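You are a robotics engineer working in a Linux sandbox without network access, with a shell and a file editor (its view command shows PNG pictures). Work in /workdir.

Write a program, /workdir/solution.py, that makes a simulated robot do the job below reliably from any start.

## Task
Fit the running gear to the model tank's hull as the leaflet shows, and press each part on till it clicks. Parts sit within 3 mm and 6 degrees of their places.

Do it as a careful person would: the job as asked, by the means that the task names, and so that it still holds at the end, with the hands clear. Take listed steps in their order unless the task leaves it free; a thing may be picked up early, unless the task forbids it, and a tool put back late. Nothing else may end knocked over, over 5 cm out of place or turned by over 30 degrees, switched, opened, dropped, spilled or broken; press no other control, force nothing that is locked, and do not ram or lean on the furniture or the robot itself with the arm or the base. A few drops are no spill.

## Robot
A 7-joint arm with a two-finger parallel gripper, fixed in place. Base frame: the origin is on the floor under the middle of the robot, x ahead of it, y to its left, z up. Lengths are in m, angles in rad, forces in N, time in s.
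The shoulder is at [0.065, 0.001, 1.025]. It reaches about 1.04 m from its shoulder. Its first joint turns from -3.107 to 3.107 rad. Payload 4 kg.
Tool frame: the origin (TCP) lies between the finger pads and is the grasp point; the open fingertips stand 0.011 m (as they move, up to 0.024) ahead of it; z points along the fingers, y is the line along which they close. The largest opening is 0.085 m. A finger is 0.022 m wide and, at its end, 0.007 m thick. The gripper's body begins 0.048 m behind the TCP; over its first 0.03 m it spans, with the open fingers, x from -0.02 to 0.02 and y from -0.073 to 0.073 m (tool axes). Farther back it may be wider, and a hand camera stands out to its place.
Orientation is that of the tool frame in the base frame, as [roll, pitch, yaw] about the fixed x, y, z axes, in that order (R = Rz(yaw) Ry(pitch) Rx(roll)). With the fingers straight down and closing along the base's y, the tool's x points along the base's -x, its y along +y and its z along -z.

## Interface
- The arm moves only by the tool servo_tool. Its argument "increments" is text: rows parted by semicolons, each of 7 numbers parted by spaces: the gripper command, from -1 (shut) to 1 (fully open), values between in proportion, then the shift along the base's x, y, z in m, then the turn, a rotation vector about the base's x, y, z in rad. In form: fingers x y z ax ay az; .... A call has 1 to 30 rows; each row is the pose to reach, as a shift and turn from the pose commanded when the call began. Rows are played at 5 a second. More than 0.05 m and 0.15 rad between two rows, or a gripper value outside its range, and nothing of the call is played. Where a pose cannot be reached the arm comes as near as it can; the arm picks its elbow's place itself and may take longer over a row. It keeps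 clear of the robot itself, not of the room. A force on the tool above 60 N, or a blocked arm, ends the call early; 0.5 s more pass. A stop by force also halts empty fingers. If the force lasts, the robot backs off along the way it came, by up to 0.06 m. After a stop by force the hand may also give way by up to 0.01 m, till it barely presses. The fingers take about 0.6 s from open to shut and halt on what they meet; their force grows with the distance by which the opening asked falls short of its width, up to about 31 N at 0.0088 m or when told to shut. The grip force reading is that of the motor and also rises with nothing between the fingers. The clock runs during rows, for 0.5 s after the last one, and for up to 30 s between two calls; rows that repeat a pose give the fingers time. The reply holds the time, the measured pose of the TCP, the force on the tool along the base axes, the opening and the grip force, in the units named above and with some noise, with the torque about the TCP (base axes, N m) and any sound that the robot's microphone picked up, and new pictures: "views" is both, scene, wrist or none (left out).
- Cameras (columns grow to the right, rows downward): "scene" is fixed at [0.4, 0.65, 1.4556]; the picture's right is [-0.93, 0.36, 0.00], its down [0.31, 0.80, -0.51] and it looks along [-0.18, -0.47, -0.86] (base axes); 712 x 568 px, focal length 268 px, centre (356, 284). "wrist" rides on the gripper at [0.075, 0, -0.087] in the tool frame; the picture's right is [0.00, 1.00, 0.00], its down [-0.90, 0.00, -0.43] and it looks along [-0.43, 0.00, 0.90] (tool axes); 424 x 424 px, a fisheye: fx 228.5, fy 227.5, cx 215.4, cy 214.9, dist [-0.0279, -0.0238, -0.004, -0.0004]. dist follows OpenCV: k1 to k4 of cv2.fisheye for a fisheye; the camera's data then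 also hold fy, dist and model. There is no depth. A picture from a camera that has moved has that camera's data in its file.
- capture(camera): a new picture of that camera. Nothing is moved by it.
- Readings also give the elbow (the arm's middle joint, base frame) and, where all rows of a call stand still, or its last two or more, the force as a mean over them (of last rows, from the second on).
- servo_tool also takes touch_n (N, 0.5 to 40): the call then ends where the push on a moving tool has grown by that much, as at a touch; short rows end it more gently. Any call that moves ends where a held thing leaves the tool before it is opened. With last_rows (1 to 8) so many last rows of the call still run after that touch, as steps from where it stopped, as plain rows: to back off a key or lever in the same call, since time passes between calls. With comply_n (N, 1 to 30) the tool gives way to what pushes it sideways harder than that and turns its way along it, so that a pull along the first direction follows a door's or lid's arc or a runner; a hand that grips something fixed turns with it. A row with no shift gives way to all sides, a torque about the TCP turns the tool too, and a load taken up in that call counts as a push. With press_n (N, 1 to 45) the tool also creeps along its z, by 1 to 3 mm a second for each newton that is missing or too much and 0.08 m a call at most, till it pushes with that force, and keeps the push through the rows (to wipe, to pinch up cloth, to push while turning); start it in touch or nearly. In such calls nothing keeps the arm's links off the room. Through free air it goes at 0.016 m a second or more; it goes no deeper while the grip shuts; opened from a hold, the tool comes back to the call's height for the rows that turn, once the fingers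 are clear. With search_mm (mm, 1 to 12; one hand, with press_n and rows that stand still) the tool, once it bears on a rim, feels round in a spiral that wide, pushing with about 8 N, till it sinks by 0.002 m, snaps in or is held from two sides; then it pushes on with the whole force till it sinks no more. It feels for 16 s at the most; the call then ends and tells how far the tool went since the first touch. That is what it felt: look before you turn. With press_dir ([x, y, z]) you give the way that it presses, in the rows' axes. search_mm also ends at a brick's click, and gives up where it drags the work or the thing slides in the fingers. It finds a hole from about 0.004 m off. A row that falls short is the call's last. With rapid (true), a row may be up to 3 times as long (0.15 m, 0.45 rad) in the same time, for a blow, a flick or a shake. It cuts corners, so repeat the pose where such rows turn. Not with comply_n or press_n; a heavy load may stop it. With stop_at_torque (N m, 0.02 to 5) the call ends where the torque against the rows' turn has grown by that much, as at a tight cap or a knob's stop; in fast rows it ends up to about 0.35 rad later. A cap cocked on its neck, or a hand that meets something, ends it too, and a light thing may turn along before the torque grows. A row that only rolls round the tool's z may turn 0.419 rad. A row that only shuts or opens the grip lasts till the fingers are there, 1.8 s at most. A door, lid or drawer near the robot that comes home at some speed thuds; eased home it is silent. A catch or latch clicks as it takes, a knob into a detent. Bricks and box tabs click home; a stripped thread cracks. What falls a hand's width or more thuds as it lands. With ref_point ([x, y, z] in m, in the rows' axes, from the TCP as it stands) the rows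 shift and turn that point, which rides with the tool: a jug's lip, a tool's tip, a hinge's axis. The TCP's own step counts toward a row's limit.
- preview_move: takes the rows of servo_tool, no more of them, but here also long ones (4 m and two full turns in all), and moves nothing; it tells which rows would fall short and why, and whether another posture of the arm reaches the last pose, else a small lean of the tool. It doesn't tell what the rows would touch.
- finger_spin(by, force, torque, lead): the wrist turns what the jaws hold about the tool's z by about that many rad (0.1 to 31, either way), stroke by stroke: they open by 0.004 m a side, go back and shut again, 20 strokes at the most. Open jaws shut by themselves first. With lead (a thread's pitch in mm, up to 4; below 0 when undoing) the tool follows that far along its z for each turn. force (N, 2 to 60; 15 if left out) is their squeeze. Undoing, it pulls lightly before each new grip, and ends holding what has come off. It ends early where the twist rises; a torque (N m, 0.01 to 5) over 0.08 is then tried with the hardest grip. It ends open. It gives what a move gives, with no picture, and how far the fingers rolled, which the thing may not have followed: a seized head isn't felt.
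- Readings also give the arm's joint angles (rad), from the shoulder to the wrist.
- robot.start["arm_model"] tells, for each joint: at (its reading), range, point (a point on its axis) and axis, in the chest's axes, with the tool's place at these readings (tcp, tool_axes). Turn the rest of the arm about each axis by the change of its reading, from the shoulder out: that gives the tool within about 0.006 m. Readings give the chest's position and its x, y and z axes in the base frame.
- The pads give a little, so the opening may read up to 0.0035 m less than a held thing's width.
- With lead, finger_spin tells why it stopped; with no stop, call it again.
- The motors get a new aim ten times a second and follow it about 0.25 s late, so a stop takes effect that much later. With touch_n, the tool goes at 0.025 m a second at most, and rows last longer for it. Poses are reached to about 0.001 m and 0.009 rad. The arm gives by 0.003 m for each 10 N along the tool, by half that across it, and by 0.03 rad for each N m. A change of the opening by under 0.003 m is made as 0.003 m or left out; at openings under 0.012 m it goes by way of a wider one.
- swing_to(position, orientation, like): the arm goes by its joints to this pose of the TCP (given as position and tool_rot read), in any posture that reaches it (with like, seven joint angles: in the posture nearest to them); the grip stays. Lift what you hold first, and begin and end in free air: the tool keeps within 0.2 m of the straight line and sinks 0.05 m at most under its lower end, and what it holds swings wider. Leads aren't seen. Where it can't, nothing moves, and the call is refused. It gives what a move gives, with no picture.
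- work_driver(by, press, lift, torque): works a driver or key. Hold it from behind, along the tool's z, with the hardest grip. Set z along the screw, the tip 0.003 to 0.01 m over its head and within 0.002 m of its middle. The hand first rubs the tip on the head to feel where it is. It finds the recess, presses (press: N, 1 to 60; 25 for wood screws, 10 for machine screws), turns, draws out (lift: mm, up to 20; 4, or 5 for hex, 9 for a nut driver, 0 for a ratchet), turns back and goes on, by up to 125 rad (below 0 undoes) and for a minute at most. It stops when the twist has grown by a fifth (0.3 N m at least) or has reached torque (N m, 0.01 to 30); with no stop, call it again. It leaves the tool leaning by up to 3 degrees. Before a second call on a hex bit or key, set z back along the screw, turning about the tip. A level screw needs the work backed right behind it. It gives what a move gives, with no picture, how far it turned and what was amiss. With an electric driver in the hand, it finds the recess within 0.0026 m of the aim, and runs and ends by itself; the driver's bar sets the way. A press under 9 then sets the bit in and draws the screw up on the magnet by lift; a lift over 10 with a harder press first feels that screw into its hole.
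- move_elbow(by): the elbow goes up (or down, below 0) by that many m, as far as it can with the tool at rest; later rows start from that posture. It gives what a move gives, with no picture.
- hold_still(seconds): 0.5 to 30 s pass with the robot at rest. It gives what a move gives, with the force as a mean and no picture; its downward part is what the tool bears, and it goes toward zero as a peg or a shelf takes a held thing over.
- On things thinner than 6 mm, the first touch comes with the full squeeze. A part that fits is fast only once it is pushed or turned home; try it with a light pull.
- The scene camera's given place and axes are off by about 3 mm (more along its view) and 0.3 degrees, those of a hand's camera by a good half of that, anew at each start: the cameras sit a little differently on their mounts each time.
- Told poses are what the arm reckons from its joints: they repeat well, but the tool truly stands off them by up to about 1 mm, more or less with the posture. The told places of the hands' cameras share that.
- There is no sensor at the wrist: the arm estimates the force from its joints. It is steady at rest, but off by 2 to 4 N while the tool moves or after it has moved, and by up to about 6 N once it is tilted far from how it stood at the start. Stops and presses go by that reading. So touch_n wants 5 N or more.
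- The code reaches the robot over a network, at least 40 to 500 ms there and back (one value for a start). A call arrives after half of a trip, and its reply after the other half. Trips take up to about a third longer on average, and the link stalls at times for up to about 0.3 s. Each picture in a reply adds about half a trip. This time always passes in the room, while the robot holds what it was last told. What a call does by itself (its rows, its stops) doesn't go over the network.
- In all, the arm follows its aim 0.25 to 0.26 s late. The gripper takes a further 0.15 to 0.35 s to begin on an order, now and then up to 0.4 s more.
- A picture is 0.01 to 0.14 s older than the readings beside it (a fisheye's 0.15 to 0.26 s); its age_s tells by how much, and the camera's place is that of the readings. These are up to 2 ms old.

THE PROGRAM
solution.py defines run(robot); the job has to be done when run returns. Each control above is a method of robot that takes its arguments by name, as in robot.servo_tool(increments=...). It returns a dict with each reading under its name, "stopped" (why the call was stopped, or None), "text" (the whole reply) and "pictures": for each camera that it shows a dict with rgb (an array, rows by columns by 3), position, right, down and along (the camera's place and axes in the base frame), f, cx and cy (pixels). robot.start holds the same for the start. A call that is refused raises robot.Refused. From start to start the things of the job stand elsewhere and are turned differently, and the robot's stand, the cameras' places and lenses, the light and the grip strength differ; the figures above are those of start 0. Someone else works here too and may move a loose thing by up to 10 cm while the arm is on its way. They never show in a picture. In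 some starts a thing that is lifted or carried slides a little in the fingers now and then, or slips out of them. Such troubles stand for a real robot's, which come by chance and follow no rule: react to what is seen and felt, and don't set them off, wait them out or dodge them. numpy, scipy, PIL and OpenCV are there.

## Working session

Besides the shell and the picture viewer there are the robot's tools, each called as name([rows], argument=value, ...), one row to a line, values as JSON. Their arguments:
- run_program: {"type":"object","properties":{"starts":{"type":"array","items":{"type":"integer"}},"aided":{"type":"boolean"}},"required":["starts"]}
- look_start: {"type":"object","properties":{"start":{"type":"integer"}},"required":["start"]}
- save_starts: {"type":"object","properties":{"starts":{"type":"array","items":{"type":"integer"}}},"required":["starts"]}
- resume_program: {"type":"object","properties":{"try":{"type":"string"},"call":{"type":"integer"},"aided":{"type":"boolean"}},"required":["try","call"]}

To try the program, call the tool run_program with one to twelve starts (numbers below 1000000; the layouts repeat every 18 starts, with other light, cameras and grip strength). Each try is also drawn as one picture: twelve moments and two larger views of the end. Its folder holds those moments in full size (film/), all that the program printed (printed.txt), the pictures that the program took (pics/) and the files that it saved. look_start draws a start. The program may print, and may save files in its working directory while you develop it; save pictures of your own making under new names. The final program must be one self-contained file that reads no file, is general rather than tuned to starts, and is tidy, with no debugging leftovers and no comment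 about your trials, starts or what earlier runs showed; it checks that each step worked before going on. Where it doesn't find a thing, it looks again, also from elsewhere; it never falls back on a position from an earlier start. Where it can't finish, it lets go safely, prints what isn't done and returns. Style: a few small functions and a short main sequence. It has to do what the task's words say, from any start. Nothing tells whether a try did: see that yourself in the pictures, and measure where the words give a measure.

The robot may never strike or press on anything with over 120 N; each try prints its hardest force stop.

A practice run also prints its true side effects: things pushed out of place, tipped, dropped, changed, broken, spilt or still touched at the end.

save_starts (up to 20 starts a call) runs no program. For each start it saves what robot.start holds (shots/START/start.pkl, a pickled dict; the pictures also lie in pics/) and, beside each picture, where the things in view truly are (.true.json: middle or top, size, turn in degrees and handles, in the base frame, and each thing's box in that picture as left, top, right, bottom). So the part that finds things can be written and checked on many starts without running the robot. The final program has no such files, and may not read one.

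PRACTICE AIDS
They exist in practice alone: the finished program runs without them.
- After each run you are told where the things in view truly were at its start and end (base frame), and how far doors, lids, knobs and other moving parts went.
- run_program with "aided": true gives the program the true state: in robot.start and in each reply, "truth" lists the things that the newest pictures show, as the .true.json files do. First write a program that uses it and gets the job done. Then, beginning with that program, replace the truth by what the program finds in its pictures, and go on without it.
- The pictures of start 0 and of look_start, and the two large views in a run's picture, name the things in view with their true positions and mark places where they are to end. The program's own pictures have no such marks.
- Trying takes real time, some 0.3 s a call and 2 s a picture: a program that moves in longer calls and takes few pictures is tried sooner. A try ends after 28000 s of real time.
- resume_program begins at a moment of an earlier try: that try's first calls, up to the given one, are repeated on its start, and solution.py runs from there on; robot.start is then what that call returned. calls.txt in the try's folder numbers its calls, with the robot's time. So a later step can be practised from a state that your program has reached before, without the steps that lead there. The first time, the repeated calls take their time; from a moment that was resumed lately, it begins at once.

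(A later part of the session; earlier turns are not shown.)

```bash
cd /workdir && sed -n 330,680p dev/main.py
```

```text
        return mount @ rigid(change[..., 4:7], change[..., 7:])

    def score(blur, start, step):
        total = -2000 * np.square((start + step)[:, 7:]).sum(1)
        for view, ruling in zip(views, rulings):
            tools = view.pose @ inv(mounted(start + step))
            boards = tools @ mount @ inv(view.pose) @ level(start + step)
            total += view.match(edges, boards, blur) if blur else 60 * ruling(boards)
            total += sum(0.2 * view.match(PAD_EDGE, tools @ pad, max(blur, 1)) for pad in PADS)
        return total

    best = np.zeros(10)
    for blur, board, camera in ((3, 4, 0), (3, 2, 2), (1.5, 1, 1), (0, 0.7, 0.7), (0, 0.5, 0.5)):
        spread = np.repeat((board, board / 400, camera, camera / 400), (3, 1, 3, 3))
        best += maximise(partial(score, blur, best), spread, 25, 96)
    return level(best), mounted(best)


CELL = 2
CHART = np.dstack(np.meshgrid(np.arange(-470, 471, CELL), np.arange(-220, 321, CELL), 8, indexing="ij"))


def chart(views):
    """The colours on the bench as seen from straight above, with the tank left out."""
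    total, weights = 0, 1e-6
    for view in views:
        pixels, ray = view.pixels(CHART), view.pose[:3, 3] - CHART
        clear = [beside(CHART + ray * height / ray[..., 2:], TANK) > 0 for height in (0, 40, 80, 110)]
        weight = view.open_field(pixels) * np.all(clear, axis=0) * unit(ray)[..., 2] ** 16
        total, weights = total + weight * [sample(share, pixels) for share in view.colours], weights + weight
    return total / weights


def leaflet_blocks(colours):
    """Leaning blocks that hold the white leaflet behind the board."""
    paper = ndimage.minimum_filter(colours[GREY] + colours[GREEN] > 0.6, (27, 2)) & (CHART[..., 1] > 145)
    feet = [CHART[column, paper[column].argmax()] for column in range(0, len(paper), 15) if paper[column].any()]
    return [(x, y + 200, 55, 200, 0, 260, 0.45) for x, y, _ in feet]


def blobs(colours, part):
    """Places on the chart with a patch of the part's colour and size, the clearest first."""
    distance = CELL * np.hypot(*np.mgrid[-16:17, -16:17])
    disc, ring = distance < 0.85 * part.radius, abs(distance - part.radius - 3) < 3
    share = colours[part.colour]
    score = cv2.filter2D(share, -1, disc / disc.sum() - 1.3 * ring / ring.sum())
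    peaks = (score == ndimage.maximum_filter(score, 15)) & (score > 0.25)
    peaks &= (abs(CHART[..., 0]) < 440) & (CHART[..., 1] > -188) & (CHART[..., 1] < 240)
    return list(CHART[peaks][np.argsort(-score[peaks])])


def perches(views, part, fitted):
    """The places on top of the tank where a dropped part most likely lies, apart from the filled seats."""
    places, core = lattice(range(-165, 166, 3), range(0, 82, 3), range(88, 120, 6)), lattice(*2 * [(-5, 0, 5)], (4, 9))
    for seat in fitted:
        places = places[norm(places - seat.place, axis=1) > 10]
    weights = [view.open_field(view.pixels(places))[0] * unit(view.pose[:3, 3] - places)[:, 2] ** 4 + 1e-6
               for view in views]
    outlines = [view.match(part.shape[::2], rigid(places), 2) for view in views]
    shares = [sample(view.colours[part.colour], view.pixels(core, rigid(places))).mean(1) for view in views]
    scores = np.average(outlines, 0, weights) + 0.4 * np.average(shares, 0, weights)
    for _ in range(4):
        place = places[scores.argmax()]
        scores[norm(places - place, axis=1) < 25] = 0
        yield place + Z * part.wall / 2


def settled(part, poses):
    """The poses raised or lowered till the part just bears on what is under it."""
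    foot = rim(part.radius - 0.5, 0, part.colour)[::2, :3]
    points = apply(poses, np.vstack([part.shape[:, :3], *(foot * share for share in np.arange(0.1, 1, 0.08))]))
    near = [block for block in GROUND if beside(poses[0, :3, 3], block) < 60]
    ground = np.max([np.where(beside(points, block) < 0, block[5], -99) for block in near], axis=0)
    return shifted(Z, (ground - points[..., 2]).max(-1)) @ poses


def refine(part, views, pose, blur=1):
    """The merit and pose of the nearby pose that fits best. On the bench it has to rest, and the lower wins."""
    aloft = pose[2, 3] > ALOFT

    def posed(change):
        poses = rigid(change[:, :3]) @ pose @ MIDDLE @ rigid(turn=change[:, 3:]) @ inv(MIDDLE)
        return poses if aloft else settled(part, poses)

    def merit(poses):
        return match(views, part.shape, poses, blur) - (0 if aloft else 0.013) / blur * (poses @ MIDDLE)[:, 2, 3]

    spread = np.multiply((1, 1, aloft, 0.07, 0.07, 0.08 * (part is HOUSING)), blur)
    best = posed(maximise(lambda change: merit(posed(change)), spread, 14 if blur == 1 else 7)[None])
    return merit(best)[0], best[0]


def teeter(part, pose):
    """How far a part on the bench would sink if it rocked a little: not at all where it rests firmly."""
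    middle = (pose @ MIDDLE)[:3, 3]
    rocked = rigid(middle, 0.35 * turned(Z, range(0, 360, 30))[:, :3, 0]) @ rigid(-middle) @ pose
    return (rocked - settled(part, rocked))[:, 2, 3].max(initial=0) if pose[2, 3] < ALOFT else 0


def recognise(part, views, place, tumbled):
    """The pose in which the part fits best near a place. Only the cover tips over without a tumble."""
    tips = [tip for tip in part.rests if tumbled or tip < (100 if part is COVER else 45)]
    spin, tip, roll = lattice(range(0, 360, 45), tips, (0, 120, 240) if tumbled and part is HOUSING else 0).T
    seeds = rigid(place) @ turned(Z, spin) @ turned(Y, tip) @ turned(Z, roll) @ shifted(Z, -part.wall / 2)
    rough = sorted((refine(part, views, seed, 2.5) for seed in seeds), key=lambda found: -found[0])
    merits, poses = zip(*(refine(part, views, pose) for _, pose in rough[:24 if part is COVER or tumbled else 4]))
    doubts = [(tilt(pose) > tips[-1] + 45) + (part is COVER) * 0.04 * teeter(part, pose) for pose in poses]
    return poses[np.subtract(merits, doubts).argmax()]


def shows(views, part, pose, blur=1):
    least = 0.53 if pose[2, 3] > ALOFT else 0.34 if part is SPROCKET else 0.46
    return match(views, part.shape, pose[None], blur)[0] > least


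def tank_outline(fitted):
    """The contours of the hull and of the parts on it, less what these hide."""
    shape = HULL_EDGE
    for part, place, _ in fitted:
        offset = place - shape[:, :3]
        seen = norm(offset[:, :2], axis=1) > part.radius + 0.5 * (offset[:, 2] + part.wall)
        shape = np.vstack([shape[seen], part.shape[::2] + np.pad(place, (0, 11))])
    return shape


def hull_offset(views, fitted):
    """How the hull has been shifted in its cradle, if by enough to be told."""
    shape, best = tank_outline(fitted), np.zeros(4)
    pieces = [shape[view.open_field(view.pixels(shape[:, :3]))[0]] for view in views]

    def score(blur, start, step):
        sums = [len(piece) * view.match(piece, level(start + step), blur)
                for view, piece in zip(views, pieces) if len(piece)]
        return sum(sums) / sum(map(len, pieces))

    for blur in (2, 1):
        best += maximise(partial(score, blur, best), (blur, blur, 0, blur / 150), 14)
    if score(1, best[None], 0)[0] < 0.35:
        raise Trouble("the hull is not on its cradle")
    return level(best * (norm(best * (1, 1, 0, 150)) > 1.6))


def sag(view, part, pose):
    """How far below a pose a held part has slid in the fingers."""
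    shifts = lattice(*2 * [np.arange(-1, 1.1, 0.5)], np.arange(-10, 0.1, 0.5))
    scores = view.match(part.shape, rigid(shifts) @ pose, blur=2) - 0.02 * np.square(shifts[:, :2]).sum(1)
    return -shifts[scores.argmax(), 2]


# ---------------------------------------------------------------- the arm

SHOULDER = np.array([62, 0, 1025])
UPPER_ARM, FOREARM, HAND = 421, 314, 310
NEAREST, FARTHEST = 262, 715
BENCH_HEIGHT = 750
CRUISE = 165
WIDEST = 85
PAD_EDGE = polygon([(-11, -16), (9, -16), (9, 9.3), (-11, 9.3)], -42.65, DARK, 12)[24:]
PADS = turned(X, 90), np.diag([1, -1, 1, 1]) @ turned(X, 90)
Posture = namedtuple("Posture", "stretch bend roll twisted")


def fingertip(width):
    """How far the fingertips stand ahead of the tool's origin at an opening."""
    return np.interp(width, (0, 20, 44, 60, 85), (24.8, 25, 23, 20, 11.8))


class Arm:
    """The robot, moved and read in the board's frame."""

    def __init__(self, robot):
        self.robot, self.reply, self.opening = robot, robot.start, WIDEST
        self.board, self.white, self.clicked = np.eye(4), 0, False
        self.mount = inv(self.pose) @ camera_pose(self.reply["pictures"]["wrist"])

    @property
    def pose(self):
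        turn = Rotation.from_euler("xyz", self.reply["tool_rot"]).as_rotvec()
        return inv(self.board) @ rigid(1000 * np.array(self.reply["position"]), turn)

    @property
    def width(self):
        return 1000 * self.reply["width"]

    def call(self, control, **arguments):
        try:
            self.reply = getattr(self.robot, control)(**arguments)
        except self.robot.Refused as refusal:
            raise Trouble(f"the robot refused a move: {refusal}") from refusal
        self.clicked |= "snap" in str(self.reply.get("heard"))
        if "left the tool" in str(self.reply["stopped"]) and self.opening == 0 and not self.clicked:
            raise Slip("it has slipped out")

    def posture(self, poses):
        """For tool poses with the elbow up: the wrist's distance from the shoulder, its bend, and its roll
        both without and with the twist that a sideways lean gives the forearm."""
        x, y, z, origin = np.moveaxis((self.board @ poses)[..., :3, :], -1, 0)
        wrist = origin - HAND * z - SHOULDER
        stretch, hinge = norm(wrist, axis=-1), unit(np.cross(Z, wrist))
        dip = np.arccos(np.clip((FOREARM ** 2 + stretch ** 2 - UPPER_ARM ** 2) / (2 * FOREARM * stretch), -1, 1))
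        forearm = Rotation.from_rotvec(hinge * dip[..., None]).apply(unit(wrist))
        fold = np.cross(forearm, z)
        rolls = (np.arctan2(dot(x, axis), -dot(y, axis)) for axis in (hinge, fold + 0.3 * hinge))
        return Posture(stretch, np.arctan2(dot(fold, hinge), dot(forearm, z)), *rolls)

    def strain(self, poses):
        """A cost for tool poses near or beyond the arm's limits."""
        stretch, bend, roll, twisted = self.posture(poses)
        beyond = np.maximum(np.maximum(NEAREST - stretch, stretch - FARTHEST + 5), 100 * (bend - 1.85))
        wound = np.maximum(abs(roll), abs(twisted)) - 2.1
        turning = abs(roll - self.posture(self.pose).roll)
        return 5 * beyond.clip(0) + 25 * (0.2 - bend).clip(0) + 40 * wound.clip(0) ** 2 + 0.1 * turning

    def above(self, pose):
        """The pose at cruising height over a pose, leant as far as the arm's reach asks for."""
        pose = shifted(Z, max(0, CRUISE - pose[2, 3])) @ pose
        outward = unit(np.cross(pose[:3, 3] - apply(inv(self.board), SHOULDER)[0], Z))
        leant = pose @ turned(outward @ pose[:3, :3], sorted(range(-40, 41), key=abs))
        stretch = self.posture(leant).stretch
        return leant[np.argmax((NEAREST < stretch) & (stretch < FARTHEST))]

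    def path(self, goal, unwind=False):
        """Rows to a goal. With unwind the hand rolls the way round that keeps its last joint in range."""
        start = self.pose
        axis = np.cross(start[:3, 2], goal[:3, 2])
        swing = unit(axis) * np.arctan2(norm(axis), start[:3, 2] @ goal[:3, 2])
        rest = inv(rigid(turn=swing) @ start) @ goal
        roll = np.arctan2(rest[1, 0], rest[0, 0])
        if unwind:
            joint = self.reply["joint angles"][6]
            wanted = joint + wrap(self.posture(start).roll - joint) - self.posture(goal).roll
            roll = wanted + wrap(roll - wanted)
        shift = goal[:3, 3] - start[:3, 3]
        count = 1 + int(max(norm(shift) / 40, (norm(swing) + abs(roll)) / 0.14))
        share = np.arange(1, count + 1)[:, None] / count
        poses = rigid(turn=share * swing) @ start @ rigid(turn=share * roll * Z)
        poses[:, :3, 3] = start[:3, 3] + share * shift
        return poses

    def play(self, poses, **options):
        start, poses = self.board @ self.pose, self.board @ np.array(poses)
        turns = Rotation.from_matrix(poses[:, :3, :3] @ start[:3, :3].T).as_rotvec()
        rows = np.insert(np.hstack([(poses - start)[:, :3, 3] / 1000, turns]), 0, 2 * self.opening / WIDEST - 1, 1)
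        text = ";".join(" ".join(f"{value:.5f}" for value in row) for row in rows)
        self.call("servo_tool", increments=text, **options)

    def move(self, goal, unwind=False, leeway=3, **options):
        """Go straight to a goal. Where the arm is in its own way, its elbow is raised and it tries again."""
        for attempt in range(6):
            rows = self.path(goal, unwind)
            self.play(rows[:30], **options)
            miss, stopped = inv(goal) @ self.pose, self.reply["stopped"]
            if norm(miss[:3, 3]) < leeway and Rotation.from_matrix(miss[:3, :3]).magnitude() < 0.04:
                return
            if stopped and "robot's body" not in stopped:
                break
            if stopped or attempt and len(rows) <= 30:
                with suppress(Trouble):
                    self.call("move_elbow", by=0.15)
        raise Shortfall(f"the hand fell short of its aim ({stopped or 'out of reach'})")

    def rise(self):
        """Go straight up to cruising height, righting a leaning hand on the way if the arm cannot otherwise."""
        if self.pose[2, 3] < CRUISE - 9:
            try:
                self.move(self.above(self.pose), leeway=8)
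            except Shortfall:
                self.move(self.above(righted(self.pose)), leeway=8, touch_n=15)

    def travel(self, goal):
        """Go up, and across to the cruising pose over a goal."""
        self.rise()
        self.move(self.above(goal), unwind=True, leeway=8)

    def swing(self, goal):
        """Go toward a goal, and into a plain posture with the elbow up if the joints find a way there."""
        pose = self.board @ goal
        plain = [float(np.arctan2(*(pose[:3, 3] - SHOULDER)[1::-1])), 0.25, 0, 1.4, 0, 1.5, 0]
        angles = Rotation.from_matrix(pose[:3, :3]).as_euler("xyz").tolist()
        for _ in range(2):
            with suppress(Trouble):
                return self.call("swing_to", position=(pose[:3, 3] / 1000).tolist(), orientation=angles, like=plain)
            with suppress(Trouble):
                self.travel(goal)

    def fingers(self, opening):
        self.opening = opening
        self.play([self.pose] * 2)

    def feel(self, goal):
        """Go toward a goal, and tell whether something held the hand back."""
        self.play(self.path(goal), touch_n=8)
        return bool(self.reply["stopped"])

    def press(self, force, **options):
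        """Press straight down, unless the click has come already."""
        if not self.clicked:
            self.play([self.pose] * 7, press_n=force, press_dir=[0, 0, -1], **options)

    def look(self):
        self.play([self.pose] * 2, views="wrist")
        return View(self.reply["pictures"]["wrist"], self.pose @ self.mount, self.white)


# ---------------------------------------------------------------- planning

def hand_points(*widths):
    """Points on the hand's outside in the tool's frame, with the fingers at the given openings."""
    sections = ((0, 11, 7), (8, 11, 10), (18, 11, 15), (28, 14, 23), (38, 20, 30))
    half = [lattice(np.linspace(-breadth, breadth, 5), (width / 2, width / 2 + thick), fingertip(width) - back)
            for width in widths for back, breadth, thick in sections]
    half += [lattice((-20, 0, 20), np.linspace(15, 63 + max(widths) / 8, 4), (-40, -78)),
             lattice((-62, -45, 62, 82, 102), (0, 17), (-80, -120)), lattice((60, 92), (0, 45), -150)]
    body = [rim(46, z, DARK)[::3, :3] for z in (-85, -120, -170, -230, -300)]
    return np.float32(np.vstack([*half, np.vstack(half) * (1, -1, 1), *body]))


def overlap(poses, points, blocks):
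    """How deep the hand comes into the blocks' margins, for each pose. The margins widen up from the fingertips."""
    margin = np.minimum(1 + 0.07 * (points[:, 2].max() - points[:, 2]), 6)
    placed = apply(np.float32(poses), points)
    gaps = [(np.maximum(beside(placed, block) - 1.5, placed[..., 2] - block[5]) - margin).min(1) for block in blocks]
    return np.maximum(-np.min(gaps, axis=0), 0)


def choose(arm, bench, poses, cost, points):
    """Index of the cheapest tool pose that is within reach and clear of all things, or None."""
    lean = 180 - tilt(poses)
    cost = cost + arm.strain(poses) + 0.03 * lean + 10 * (lean - 52).clip(0)
    for snag in bench.snags:
        alike = np.exp(-2 * np.square(poses - snag)[:, :3, :3].sum((1, 2)))
        cost += 12 * alike * (norm((poses - snag)[:, :2, 3], axis=1) < 50)
    order, blocks, best, least = np.argsort(cost), bench.blocks(), None, 100
    for batch in np.array_split(order, 1 + len(order) // 200):
        if cost[batch[0]] >= least:
            break
        depth = overlap(poses[batch], points, blocks)
        total = cost[batch] + np.where(depth < 2, 8 * depth, np.inf)
        if total.min() < least:
            best, least = batch[total.argmin()], total.min()
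    return best


def grips(part):
    """Tool poses in a part's frame that pinch it across its round wall, and their costs."""
    pitches = np.r_[3:15:3, 16:150:5]
    spin, pitch, slack, slide = lattice(range(0, 360, 10), np.r_[0, pitches, -pitches], range(5), (0, -4, 4, -7, 7)).T
    bite = np.interp(abs(pitch), (20, 60), (part.wall / 2 - part.bare, 5)) - slack
    poses = (shifted(Z, part.wall / 2) @ turned(Z, spin) @ turned(Y, pitch) @ turned(X, 180)
             @ shifted(X, slide) @ shifted(Z, bite - fingertip(2 * part.radius)))
    cost = 0.25 * abs(pitch) + 0.5 * slack ** 2 + 3 * bite.clip(max=0) ** 2 + 0.12 * slide ** 2
```

```bash
cd /workdir && sed -n 680,1000p dev/main.py
```

```text
    cost = 0.25 * abs(pitch) + 0.5 * slack ** 2 + 3 * bite.clip(max=0) ** 2 + 0.12 * slide ** 2
    if part is HOUSING:
        along, across, _ = abs(apply(inv(poses), 20 * LOBE[None])[:, 0].T)
        room = np.hypot((along - 11).clip(0), (part.radius - across).clip(0))
        cost += np.where(room < 8.8, np.inf, 0.1 * across)
    return poses, cost


def set_downs(part, hold, spots):
    """Tool poses that bring a held part down on one of the spots, and their costs."""
    spot, spin, lean, drop = lattice(range(len(spots)), range(0, 360, 20), range(-51, 52, 3), (0, 2, 4, 7)).T
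    poses = turned(Z, spin) @ turned(Y, lean) @ turned(X, 180)
    outline = apply(poses @ hold, part.shape[::4, :3])
    poses[:, :2, 3] = spots[spot, :2] - outline[..., :2].mean(1)
    poses[:, 2, 3] = drop - outline[..., 2].min(1)
    return poses, 0.2 * tilt(poses @ hold) + 0.6 * drop + 0.1 * spot


# ---------------------------------------------------------------- the job

class Bench:
    """What is known of the work."""

    def __init__(self):
        self.hull, self.fitted, self.loose, self.leaflet = np.eye(4), [], [], []
        self.disturbed = False  # whether something has moved since the last survey
        self.tumbled = set()    # names of the parts that have fallen
        self.snags = []         # tool poses where a step for the present seat failed
        self.laid = None        # pose in which the part for the present seat was last laid down

    def note(self, views):
        colours = chart(views)
        self.hull, self.leaflet, self.disturbed = hull_offset(views, self.fitted), leaflet_blocks(colours), False
        wanted = {seat.part.name: seat.part for seat in SEATS[len(self.fitted):]}
        self.loose = [(part, place) for part in wanted.values() for place in blobs(colours, part)
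                      if all(beside(place, block) > 0 for block in self.leaflet)]

    def places(self, part):
        return [place for kind, place in self.loose if kind is part]

    def forget(self, pose):
        self.loose = [(part, place) for part, place in self.loose if norm(place[:2] - pose[:2, 3]) > 24]

    def face(self, part, pose):
        """The turn that takes a part's seen pose to its true one, going by how it was laid down."""
        known = part.name in TWO_FACED and self.laid is not None and norm((pose - self.laid)[:3, 3]) < 60
        return OVER if known and tilt(inv(self.laid) @ pose) > 90 else np.eye(4)

    def blocks(self):
        wheels = [post(place, part.radius, place[2] + part.wall) for part, place, _ in self.fitted]
        hubs = [post(place, 6, place[2] + part.height) for part, place, _ in self.fitted]
        loose = [post(place, norm(part.shape[:, :2], axis=1).max() + 3, 24) for part, place in self.loose]
        return FIXTURE + self.leaflet + wheels + hubs + loose

    def free_spots(self, near):
        """Roomy places on the mat, the handiest first."""
        spots = lattice(np.arange(-280, 281, 10), np.arange(-110, 101, 10), 0)
        room = np.min([beside(spots, block) for block in self.blocks() if block[5] > 0], axis=0)
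        room = np.minimum(np.minimum(room, 42), beside(spots, TANK) - 40)
        return spots[np.argsort(norm(spots - near, axis=1) / 100 - room)[:24:4]]


def find_board(arm):
    """Find the mat in the scene picture, or else by looking round, and look at it from above."""
    guesses = [turned(Z, bearing) @ rigid((0, 500, BENCH_HEIGHT)) for bearing in (-90, -45, -135, 0, -180)]
    for guess in (spot_mat(arm.reply["pictures"]["scene"]), *guesses):
        if guess is not None:
            arm.board = guess
            arm.swing(downward((0, -75, 350), 90))
            picture = arm.look().picture
            board = spot_mat(picture)
            if board is not None:
                arm.board = board
                arm.white = white_level(View(picture, arm.pose @ arm.mount))
                return
    raise Trouble("the mat is nowhere in sight")


def look_from(arm, stations):
    """Views from cruising height, one for each x, y and heading, or from as near as the arm gets."""
    arm.rise()
    arm.opening, views = WIDEST, []
    for x, y, heading in stations:
        with suppress(Trouble):
            arm.travel(downward((x, y, CRUISE), heading))
        views.append(arm.look())
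    return views


def survey(arm, wide=False):
    xs, ys = ((-310, -130, 50, 230, 390), (120, -130)) if wide else ((-220, -40, 140, 320), (100, -90))
    return look_from(arm, [(x, ys[0], 180) for x in xs] + [(-x, ys[1], 0) for x in xs])


def take_stock(arm, bench):
    views = survey(arm)
    offset, mount = calibrate(views, arm.mount)
    for view in views:
        view.pose = inv(offset) @ view.pose @ inv(arm.mount) @ mount
    arm.board, arm.mount = arm.board @ offset, mount
    bench.note(views)


def inspect(arm, place):
    """Three views of a place from different sides."""
    heading = 0 if arm.pose[0, 0] > 0 else 180
    stations = place + apply(turned(Z, heading), np.array([(35, 0, 0), (-125, 100, 0), (-125, -100, 0)]))
    low, high = -210, 135
    if abs(place[0]) < 230:
        low, high = (low, -20) if place[1] < 0 else (80, high) if place[1] > 90 else (low, high)
    return look_from(arm, [(x, np.clip(y, low, high), heading) for x, y, _ in stations])


def likely_places(arm, bench, part):
    """Where to look for a part. After a new survey the places that have changed come first."""
    if not bench.disturbed:
        yield from bench.places(part)[:4]
    for wide in (False, True):
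        known, views = bench.places(part), survey(arm, wide)
        bench.note(views)
        places = [(place, any(norm(place - old) < 15 for old in known)) for place in bench.places(part)[:6]]
        yield from (place for place, same in places if not same)
        if part.name in bench.tumbled:
            yield from perches(views, part, bench.fitted)
        yield from (place for place, same in places if same)


def locate(arm, bench, part):
    """The pose of a loose part of this kind, with the views that show it."""
    for place in likely_places(arm, bench, part):
        views = inspect(arm, place)
        pose = recognise(part, views, place, part.name in bench.tumbled)
        if shows(views, part, pose) and all(norm(pose[:3, 3] - seat.place) > 7 for seat in bench.fitted):
            bench.forget(pose)
            return pose, views
    raise Trouble("it is nowhere in sight")


def holds(arm, part):
    return arm.opening == 0 and arm.reply["gripper_force"] > 8 and abs(arm.width - 2 * part.radius) < 3.5


def let_go(arm):
    arm.fingers(min(arm.width + 8, WIDEST))


def reach_for(arm, bench, part, pose):
    """Bring the open hand near a part. Gives the grip that is planned, in the part's frame."""
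    options, cost = grips(part)
    options, arm.opening = bench.face(part, pose) @ options, 2 * part.radius + 11
    best = choose(arm, bench, pose @ options, cost, hand_points(2 * part.radius, arm.opening))
    if best is None:
        raise Trouble("there is no room to grip it")
    approach = pose @ options[best] @ shifted(Z, -24)
    arm.travel(approach)
    arm.move(approach, touch_n=12)
    return options[best]


def draw_off(arm):
    """Lift a gripped part gently. One that sticks on its stand is kept under a light pull till it comes free."""
    clear = shifted(Z, 12) @ arm.pose
    arm.feel(clear)
    for _ in range(20):
        if (clear - arm.pose)[2, 3] < 3:
            return
        arm.play([arm.pose] * 30, press_n=12, press_dir=[0, 0, 1])
    let_go(arm)
    raise Trouble("it sticks")


def pick(arm, bench, part):
    """Grip and lift a loose part. Gives its pose in the tool's frame."""
    pose, views = locate(arm, bench, part)
    for _ in range(2):
        grip = reach_for(arm, bench, part, pose)
        views += [arm.look()] * 2
        guess, pose = pose, refine(part, views, pose)[1]
        if not shows(views[-1:], part, pose, blur=3):
            raise Trouble("it has moved")
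        if tilt(inv(guess) @ pose) < 8:
            break
    arm.move(pose @ grip, touch_n=8)
    arm.fingers(0)
    if not holds(arm, part):
        raise Trouble("the fingers missed it")
    hold = inv(arm.pose) @ pose @ bench.face(part, pose)
    draw_off(arm)
    return shifted(Y, -hold[1, 3]) @ hold


def lay_down(arm, bench, part, hold):
    """Put a held part on the mat, as flat as the hand can."""
    poses, cost = set_downs(part, hold, bench.free_spots(arm.pose[:3, 3]))
    best = choose(arm, bench, poses, cost, hand_points(2 * part.radius, 2 * part.radius + 8))
    if best is None:
        raise Trouble("there is no room to put it down")
    arm.travel(poses[best])
    arm.move(poses[best], leeway=9, touch_n=8)
    let_go(arm)
    bench.laid = poses[best] @ hold
    bench.loose.insert(0, (part, bench.laid[:3, 3]))


def seating(arm, bench, seat, hold):
    """The tool's pose that puts a held part on its seat, or None if it needs a better grip."""
    part = seat.part
    poses = bench.hull @ rigid(seat.place) @ turned(Z, np.arange(0, 1 if part is HOUSING else 360, 5)) @ inv(hold)
    best = choose(arm, bench, poses, 3 * abs(poses[:, 1, 0]), hand_points(2 * part.radius, 2 * part.radius + 8))
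    return None if best is None or tilt(hold) < 166 else poses[best]


def check_grip(arm, part):
    if not holds(arm, part):
        raise Slip("it has slipped out")


def put_on(arm, seat, hold, goal):
    """Carry a held part to its pin and slide it on, feeling round for the pin if it does not enter at once."""
    arm.travel(goal)
    arm.move(shifted(Z, seat.pin + 12) @ goal)
    view = arm.look()
    check_grip(arm, seat.part)
    goal = shifted(Z, sag(view, seat.part, arm.pose @ hold)) @ goal
    arm.feel(goal)
    for options in ({}, {"search_mm": 4}):
        check_grip(arm, seat.part)
        if (arm.pose - goal)[2, 3] > 3.8:
            arm.press(12, **options)
    miss = (arm.pose - goal)[:3, 3]
    if (miss[2] > 3.8 or norm(miss[:2]) > 7) and not arm.clicked:
        raise Trouble("it does not find its pin")


def push_from_above(arm, part, pose):
    """Press on a part's face with both fingertips, one on each side of its hub."""
    arm.rise()
    arm.opening = max(2 * part.radius - 20, 1)
    touch = righted(arm.pose)
    touch[:3, 3] = pose[:3, 3] + Z * (part.wall + fingertip(arm.opening))
    arm.travel(touch)
    arm.feel(touch)
    for force in (24, 36):
        arm.press(force)
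    arm.rise()


def press_home(arm, part, hold):
    """Press the part that is held on its pin. Tells whether it clicks, or else holds against a light pull."""
    grip = arm.pose
    arm.press(22)
    let_go(arm)
    if not arm.clicked:
        push_from_above(arm, part, grip @ hold)
    if not arm.clicked:
        arm.fingers(2 * part.radius + 8)
        arm.move(grip, touch_n=8)
        arm.fingers(0)
        if not arm.feel(shifted(Z, 12) @ grip):
            return False
        let_go(arm)
    return True


def recover(arm, bench, part, trouble):
    """Take note of a step that failed, and open the fingers if they have lost the part."""
    print(f"{part.name}: {trouble}")
    bench.snags.append(arm.pose)
    if isinstance(trouble, Slip):
        bench.tumbled.add(part.name)
    if not holds(arm, part):
        let_go(arm)
        bench.disturbed = True


def fit(arm, bench, seat):
    """Fill a seat. A part that is held askew or does not go on is laid on the mat and gripped anew."""
    part, hold = seat.part, None
    bench.snags, bench.laid, arm.clicked = [], None, False
    for tries_left in reversed(range(12)):
        try:
            if hold is not None and holds(arm, part):
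                lay_down(arm, bench, part, hold)
            if not tries_left:
                break
            hold = pick(arm, bench, part)
            goal = seating(arm, bench, seat, hold)
            if goal is not None:
                put_on(arm, seat, hold, goal)
                if press_home(arm, part, hold):
                    return
                hold = hold @ OVER if part.name in bench.tumbled & TWO_FACED else hold
                raise Trouble("it does not click")
        except Trouble as trouble:
            recover(arm, bench, part, trouble)
            if arm.clicked:
                return let_go(arm)
    raise Trouble(f"the {part.name} would not go on")


def stand_clear(arm):
    """Lower what is still held till it bears, let go, and raise the hand."""
    with suppress(Trouble):
        if arm.opening == 0:
            arm.feel(shifted(Z, 10 - arm.pose[2, 3]) @ arm.pose)
            let_go(arm)
        arm.rise()
        arm.move(arm.above(shifted(Z, 60) @ arm.pose))


def run(robot):
    arm, bench = Arm(robot), Bench()
    try:
        find_board(arm)
        take_stock(arm, bench)
        for seat in SEATS:
            fit(arm, bench, seat)
            bench.fitted.append(seat)
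    except Trouble as trouble:
        print(f"Stopped: {trouble}. Not fitted:", ", ".join(seat.part.name for seat in SEATS[len(bench.fitted):]))
    stand_clear(arm)
```

```bash
cd /workdir && python - <<'E'
import ast,re,collections
src=open('dev/main.py').read()
t=ast.parse(src)
names=collections.Counter(re.findall(r'[A-Za-z_]\w*',src))
defs=set()
for n in ast.walk(t):
    if isinstance(n,(ast.FunctionDef,ast.ClassDef)): defs.add(n.name)
    if isinstance(n,ast.Name) and isinstance(n.ctx,ast.Store): defs.add(n.id)
    if isinstance(n,ast.alias): defs.add(n.asname or n.name)
    if isinstance(n,ast.arg): defs.add(n.arg)
print([d for d in defs if names[d]<2])
print([w for w in ('truth','open(','pickle','start 0','trial','debug') if w in src])
E
cp dev/main.py solution.py && cmp dev/main.py solution.py && echo installed
```

```text
['run', 'WOOD']
[]
installed
```

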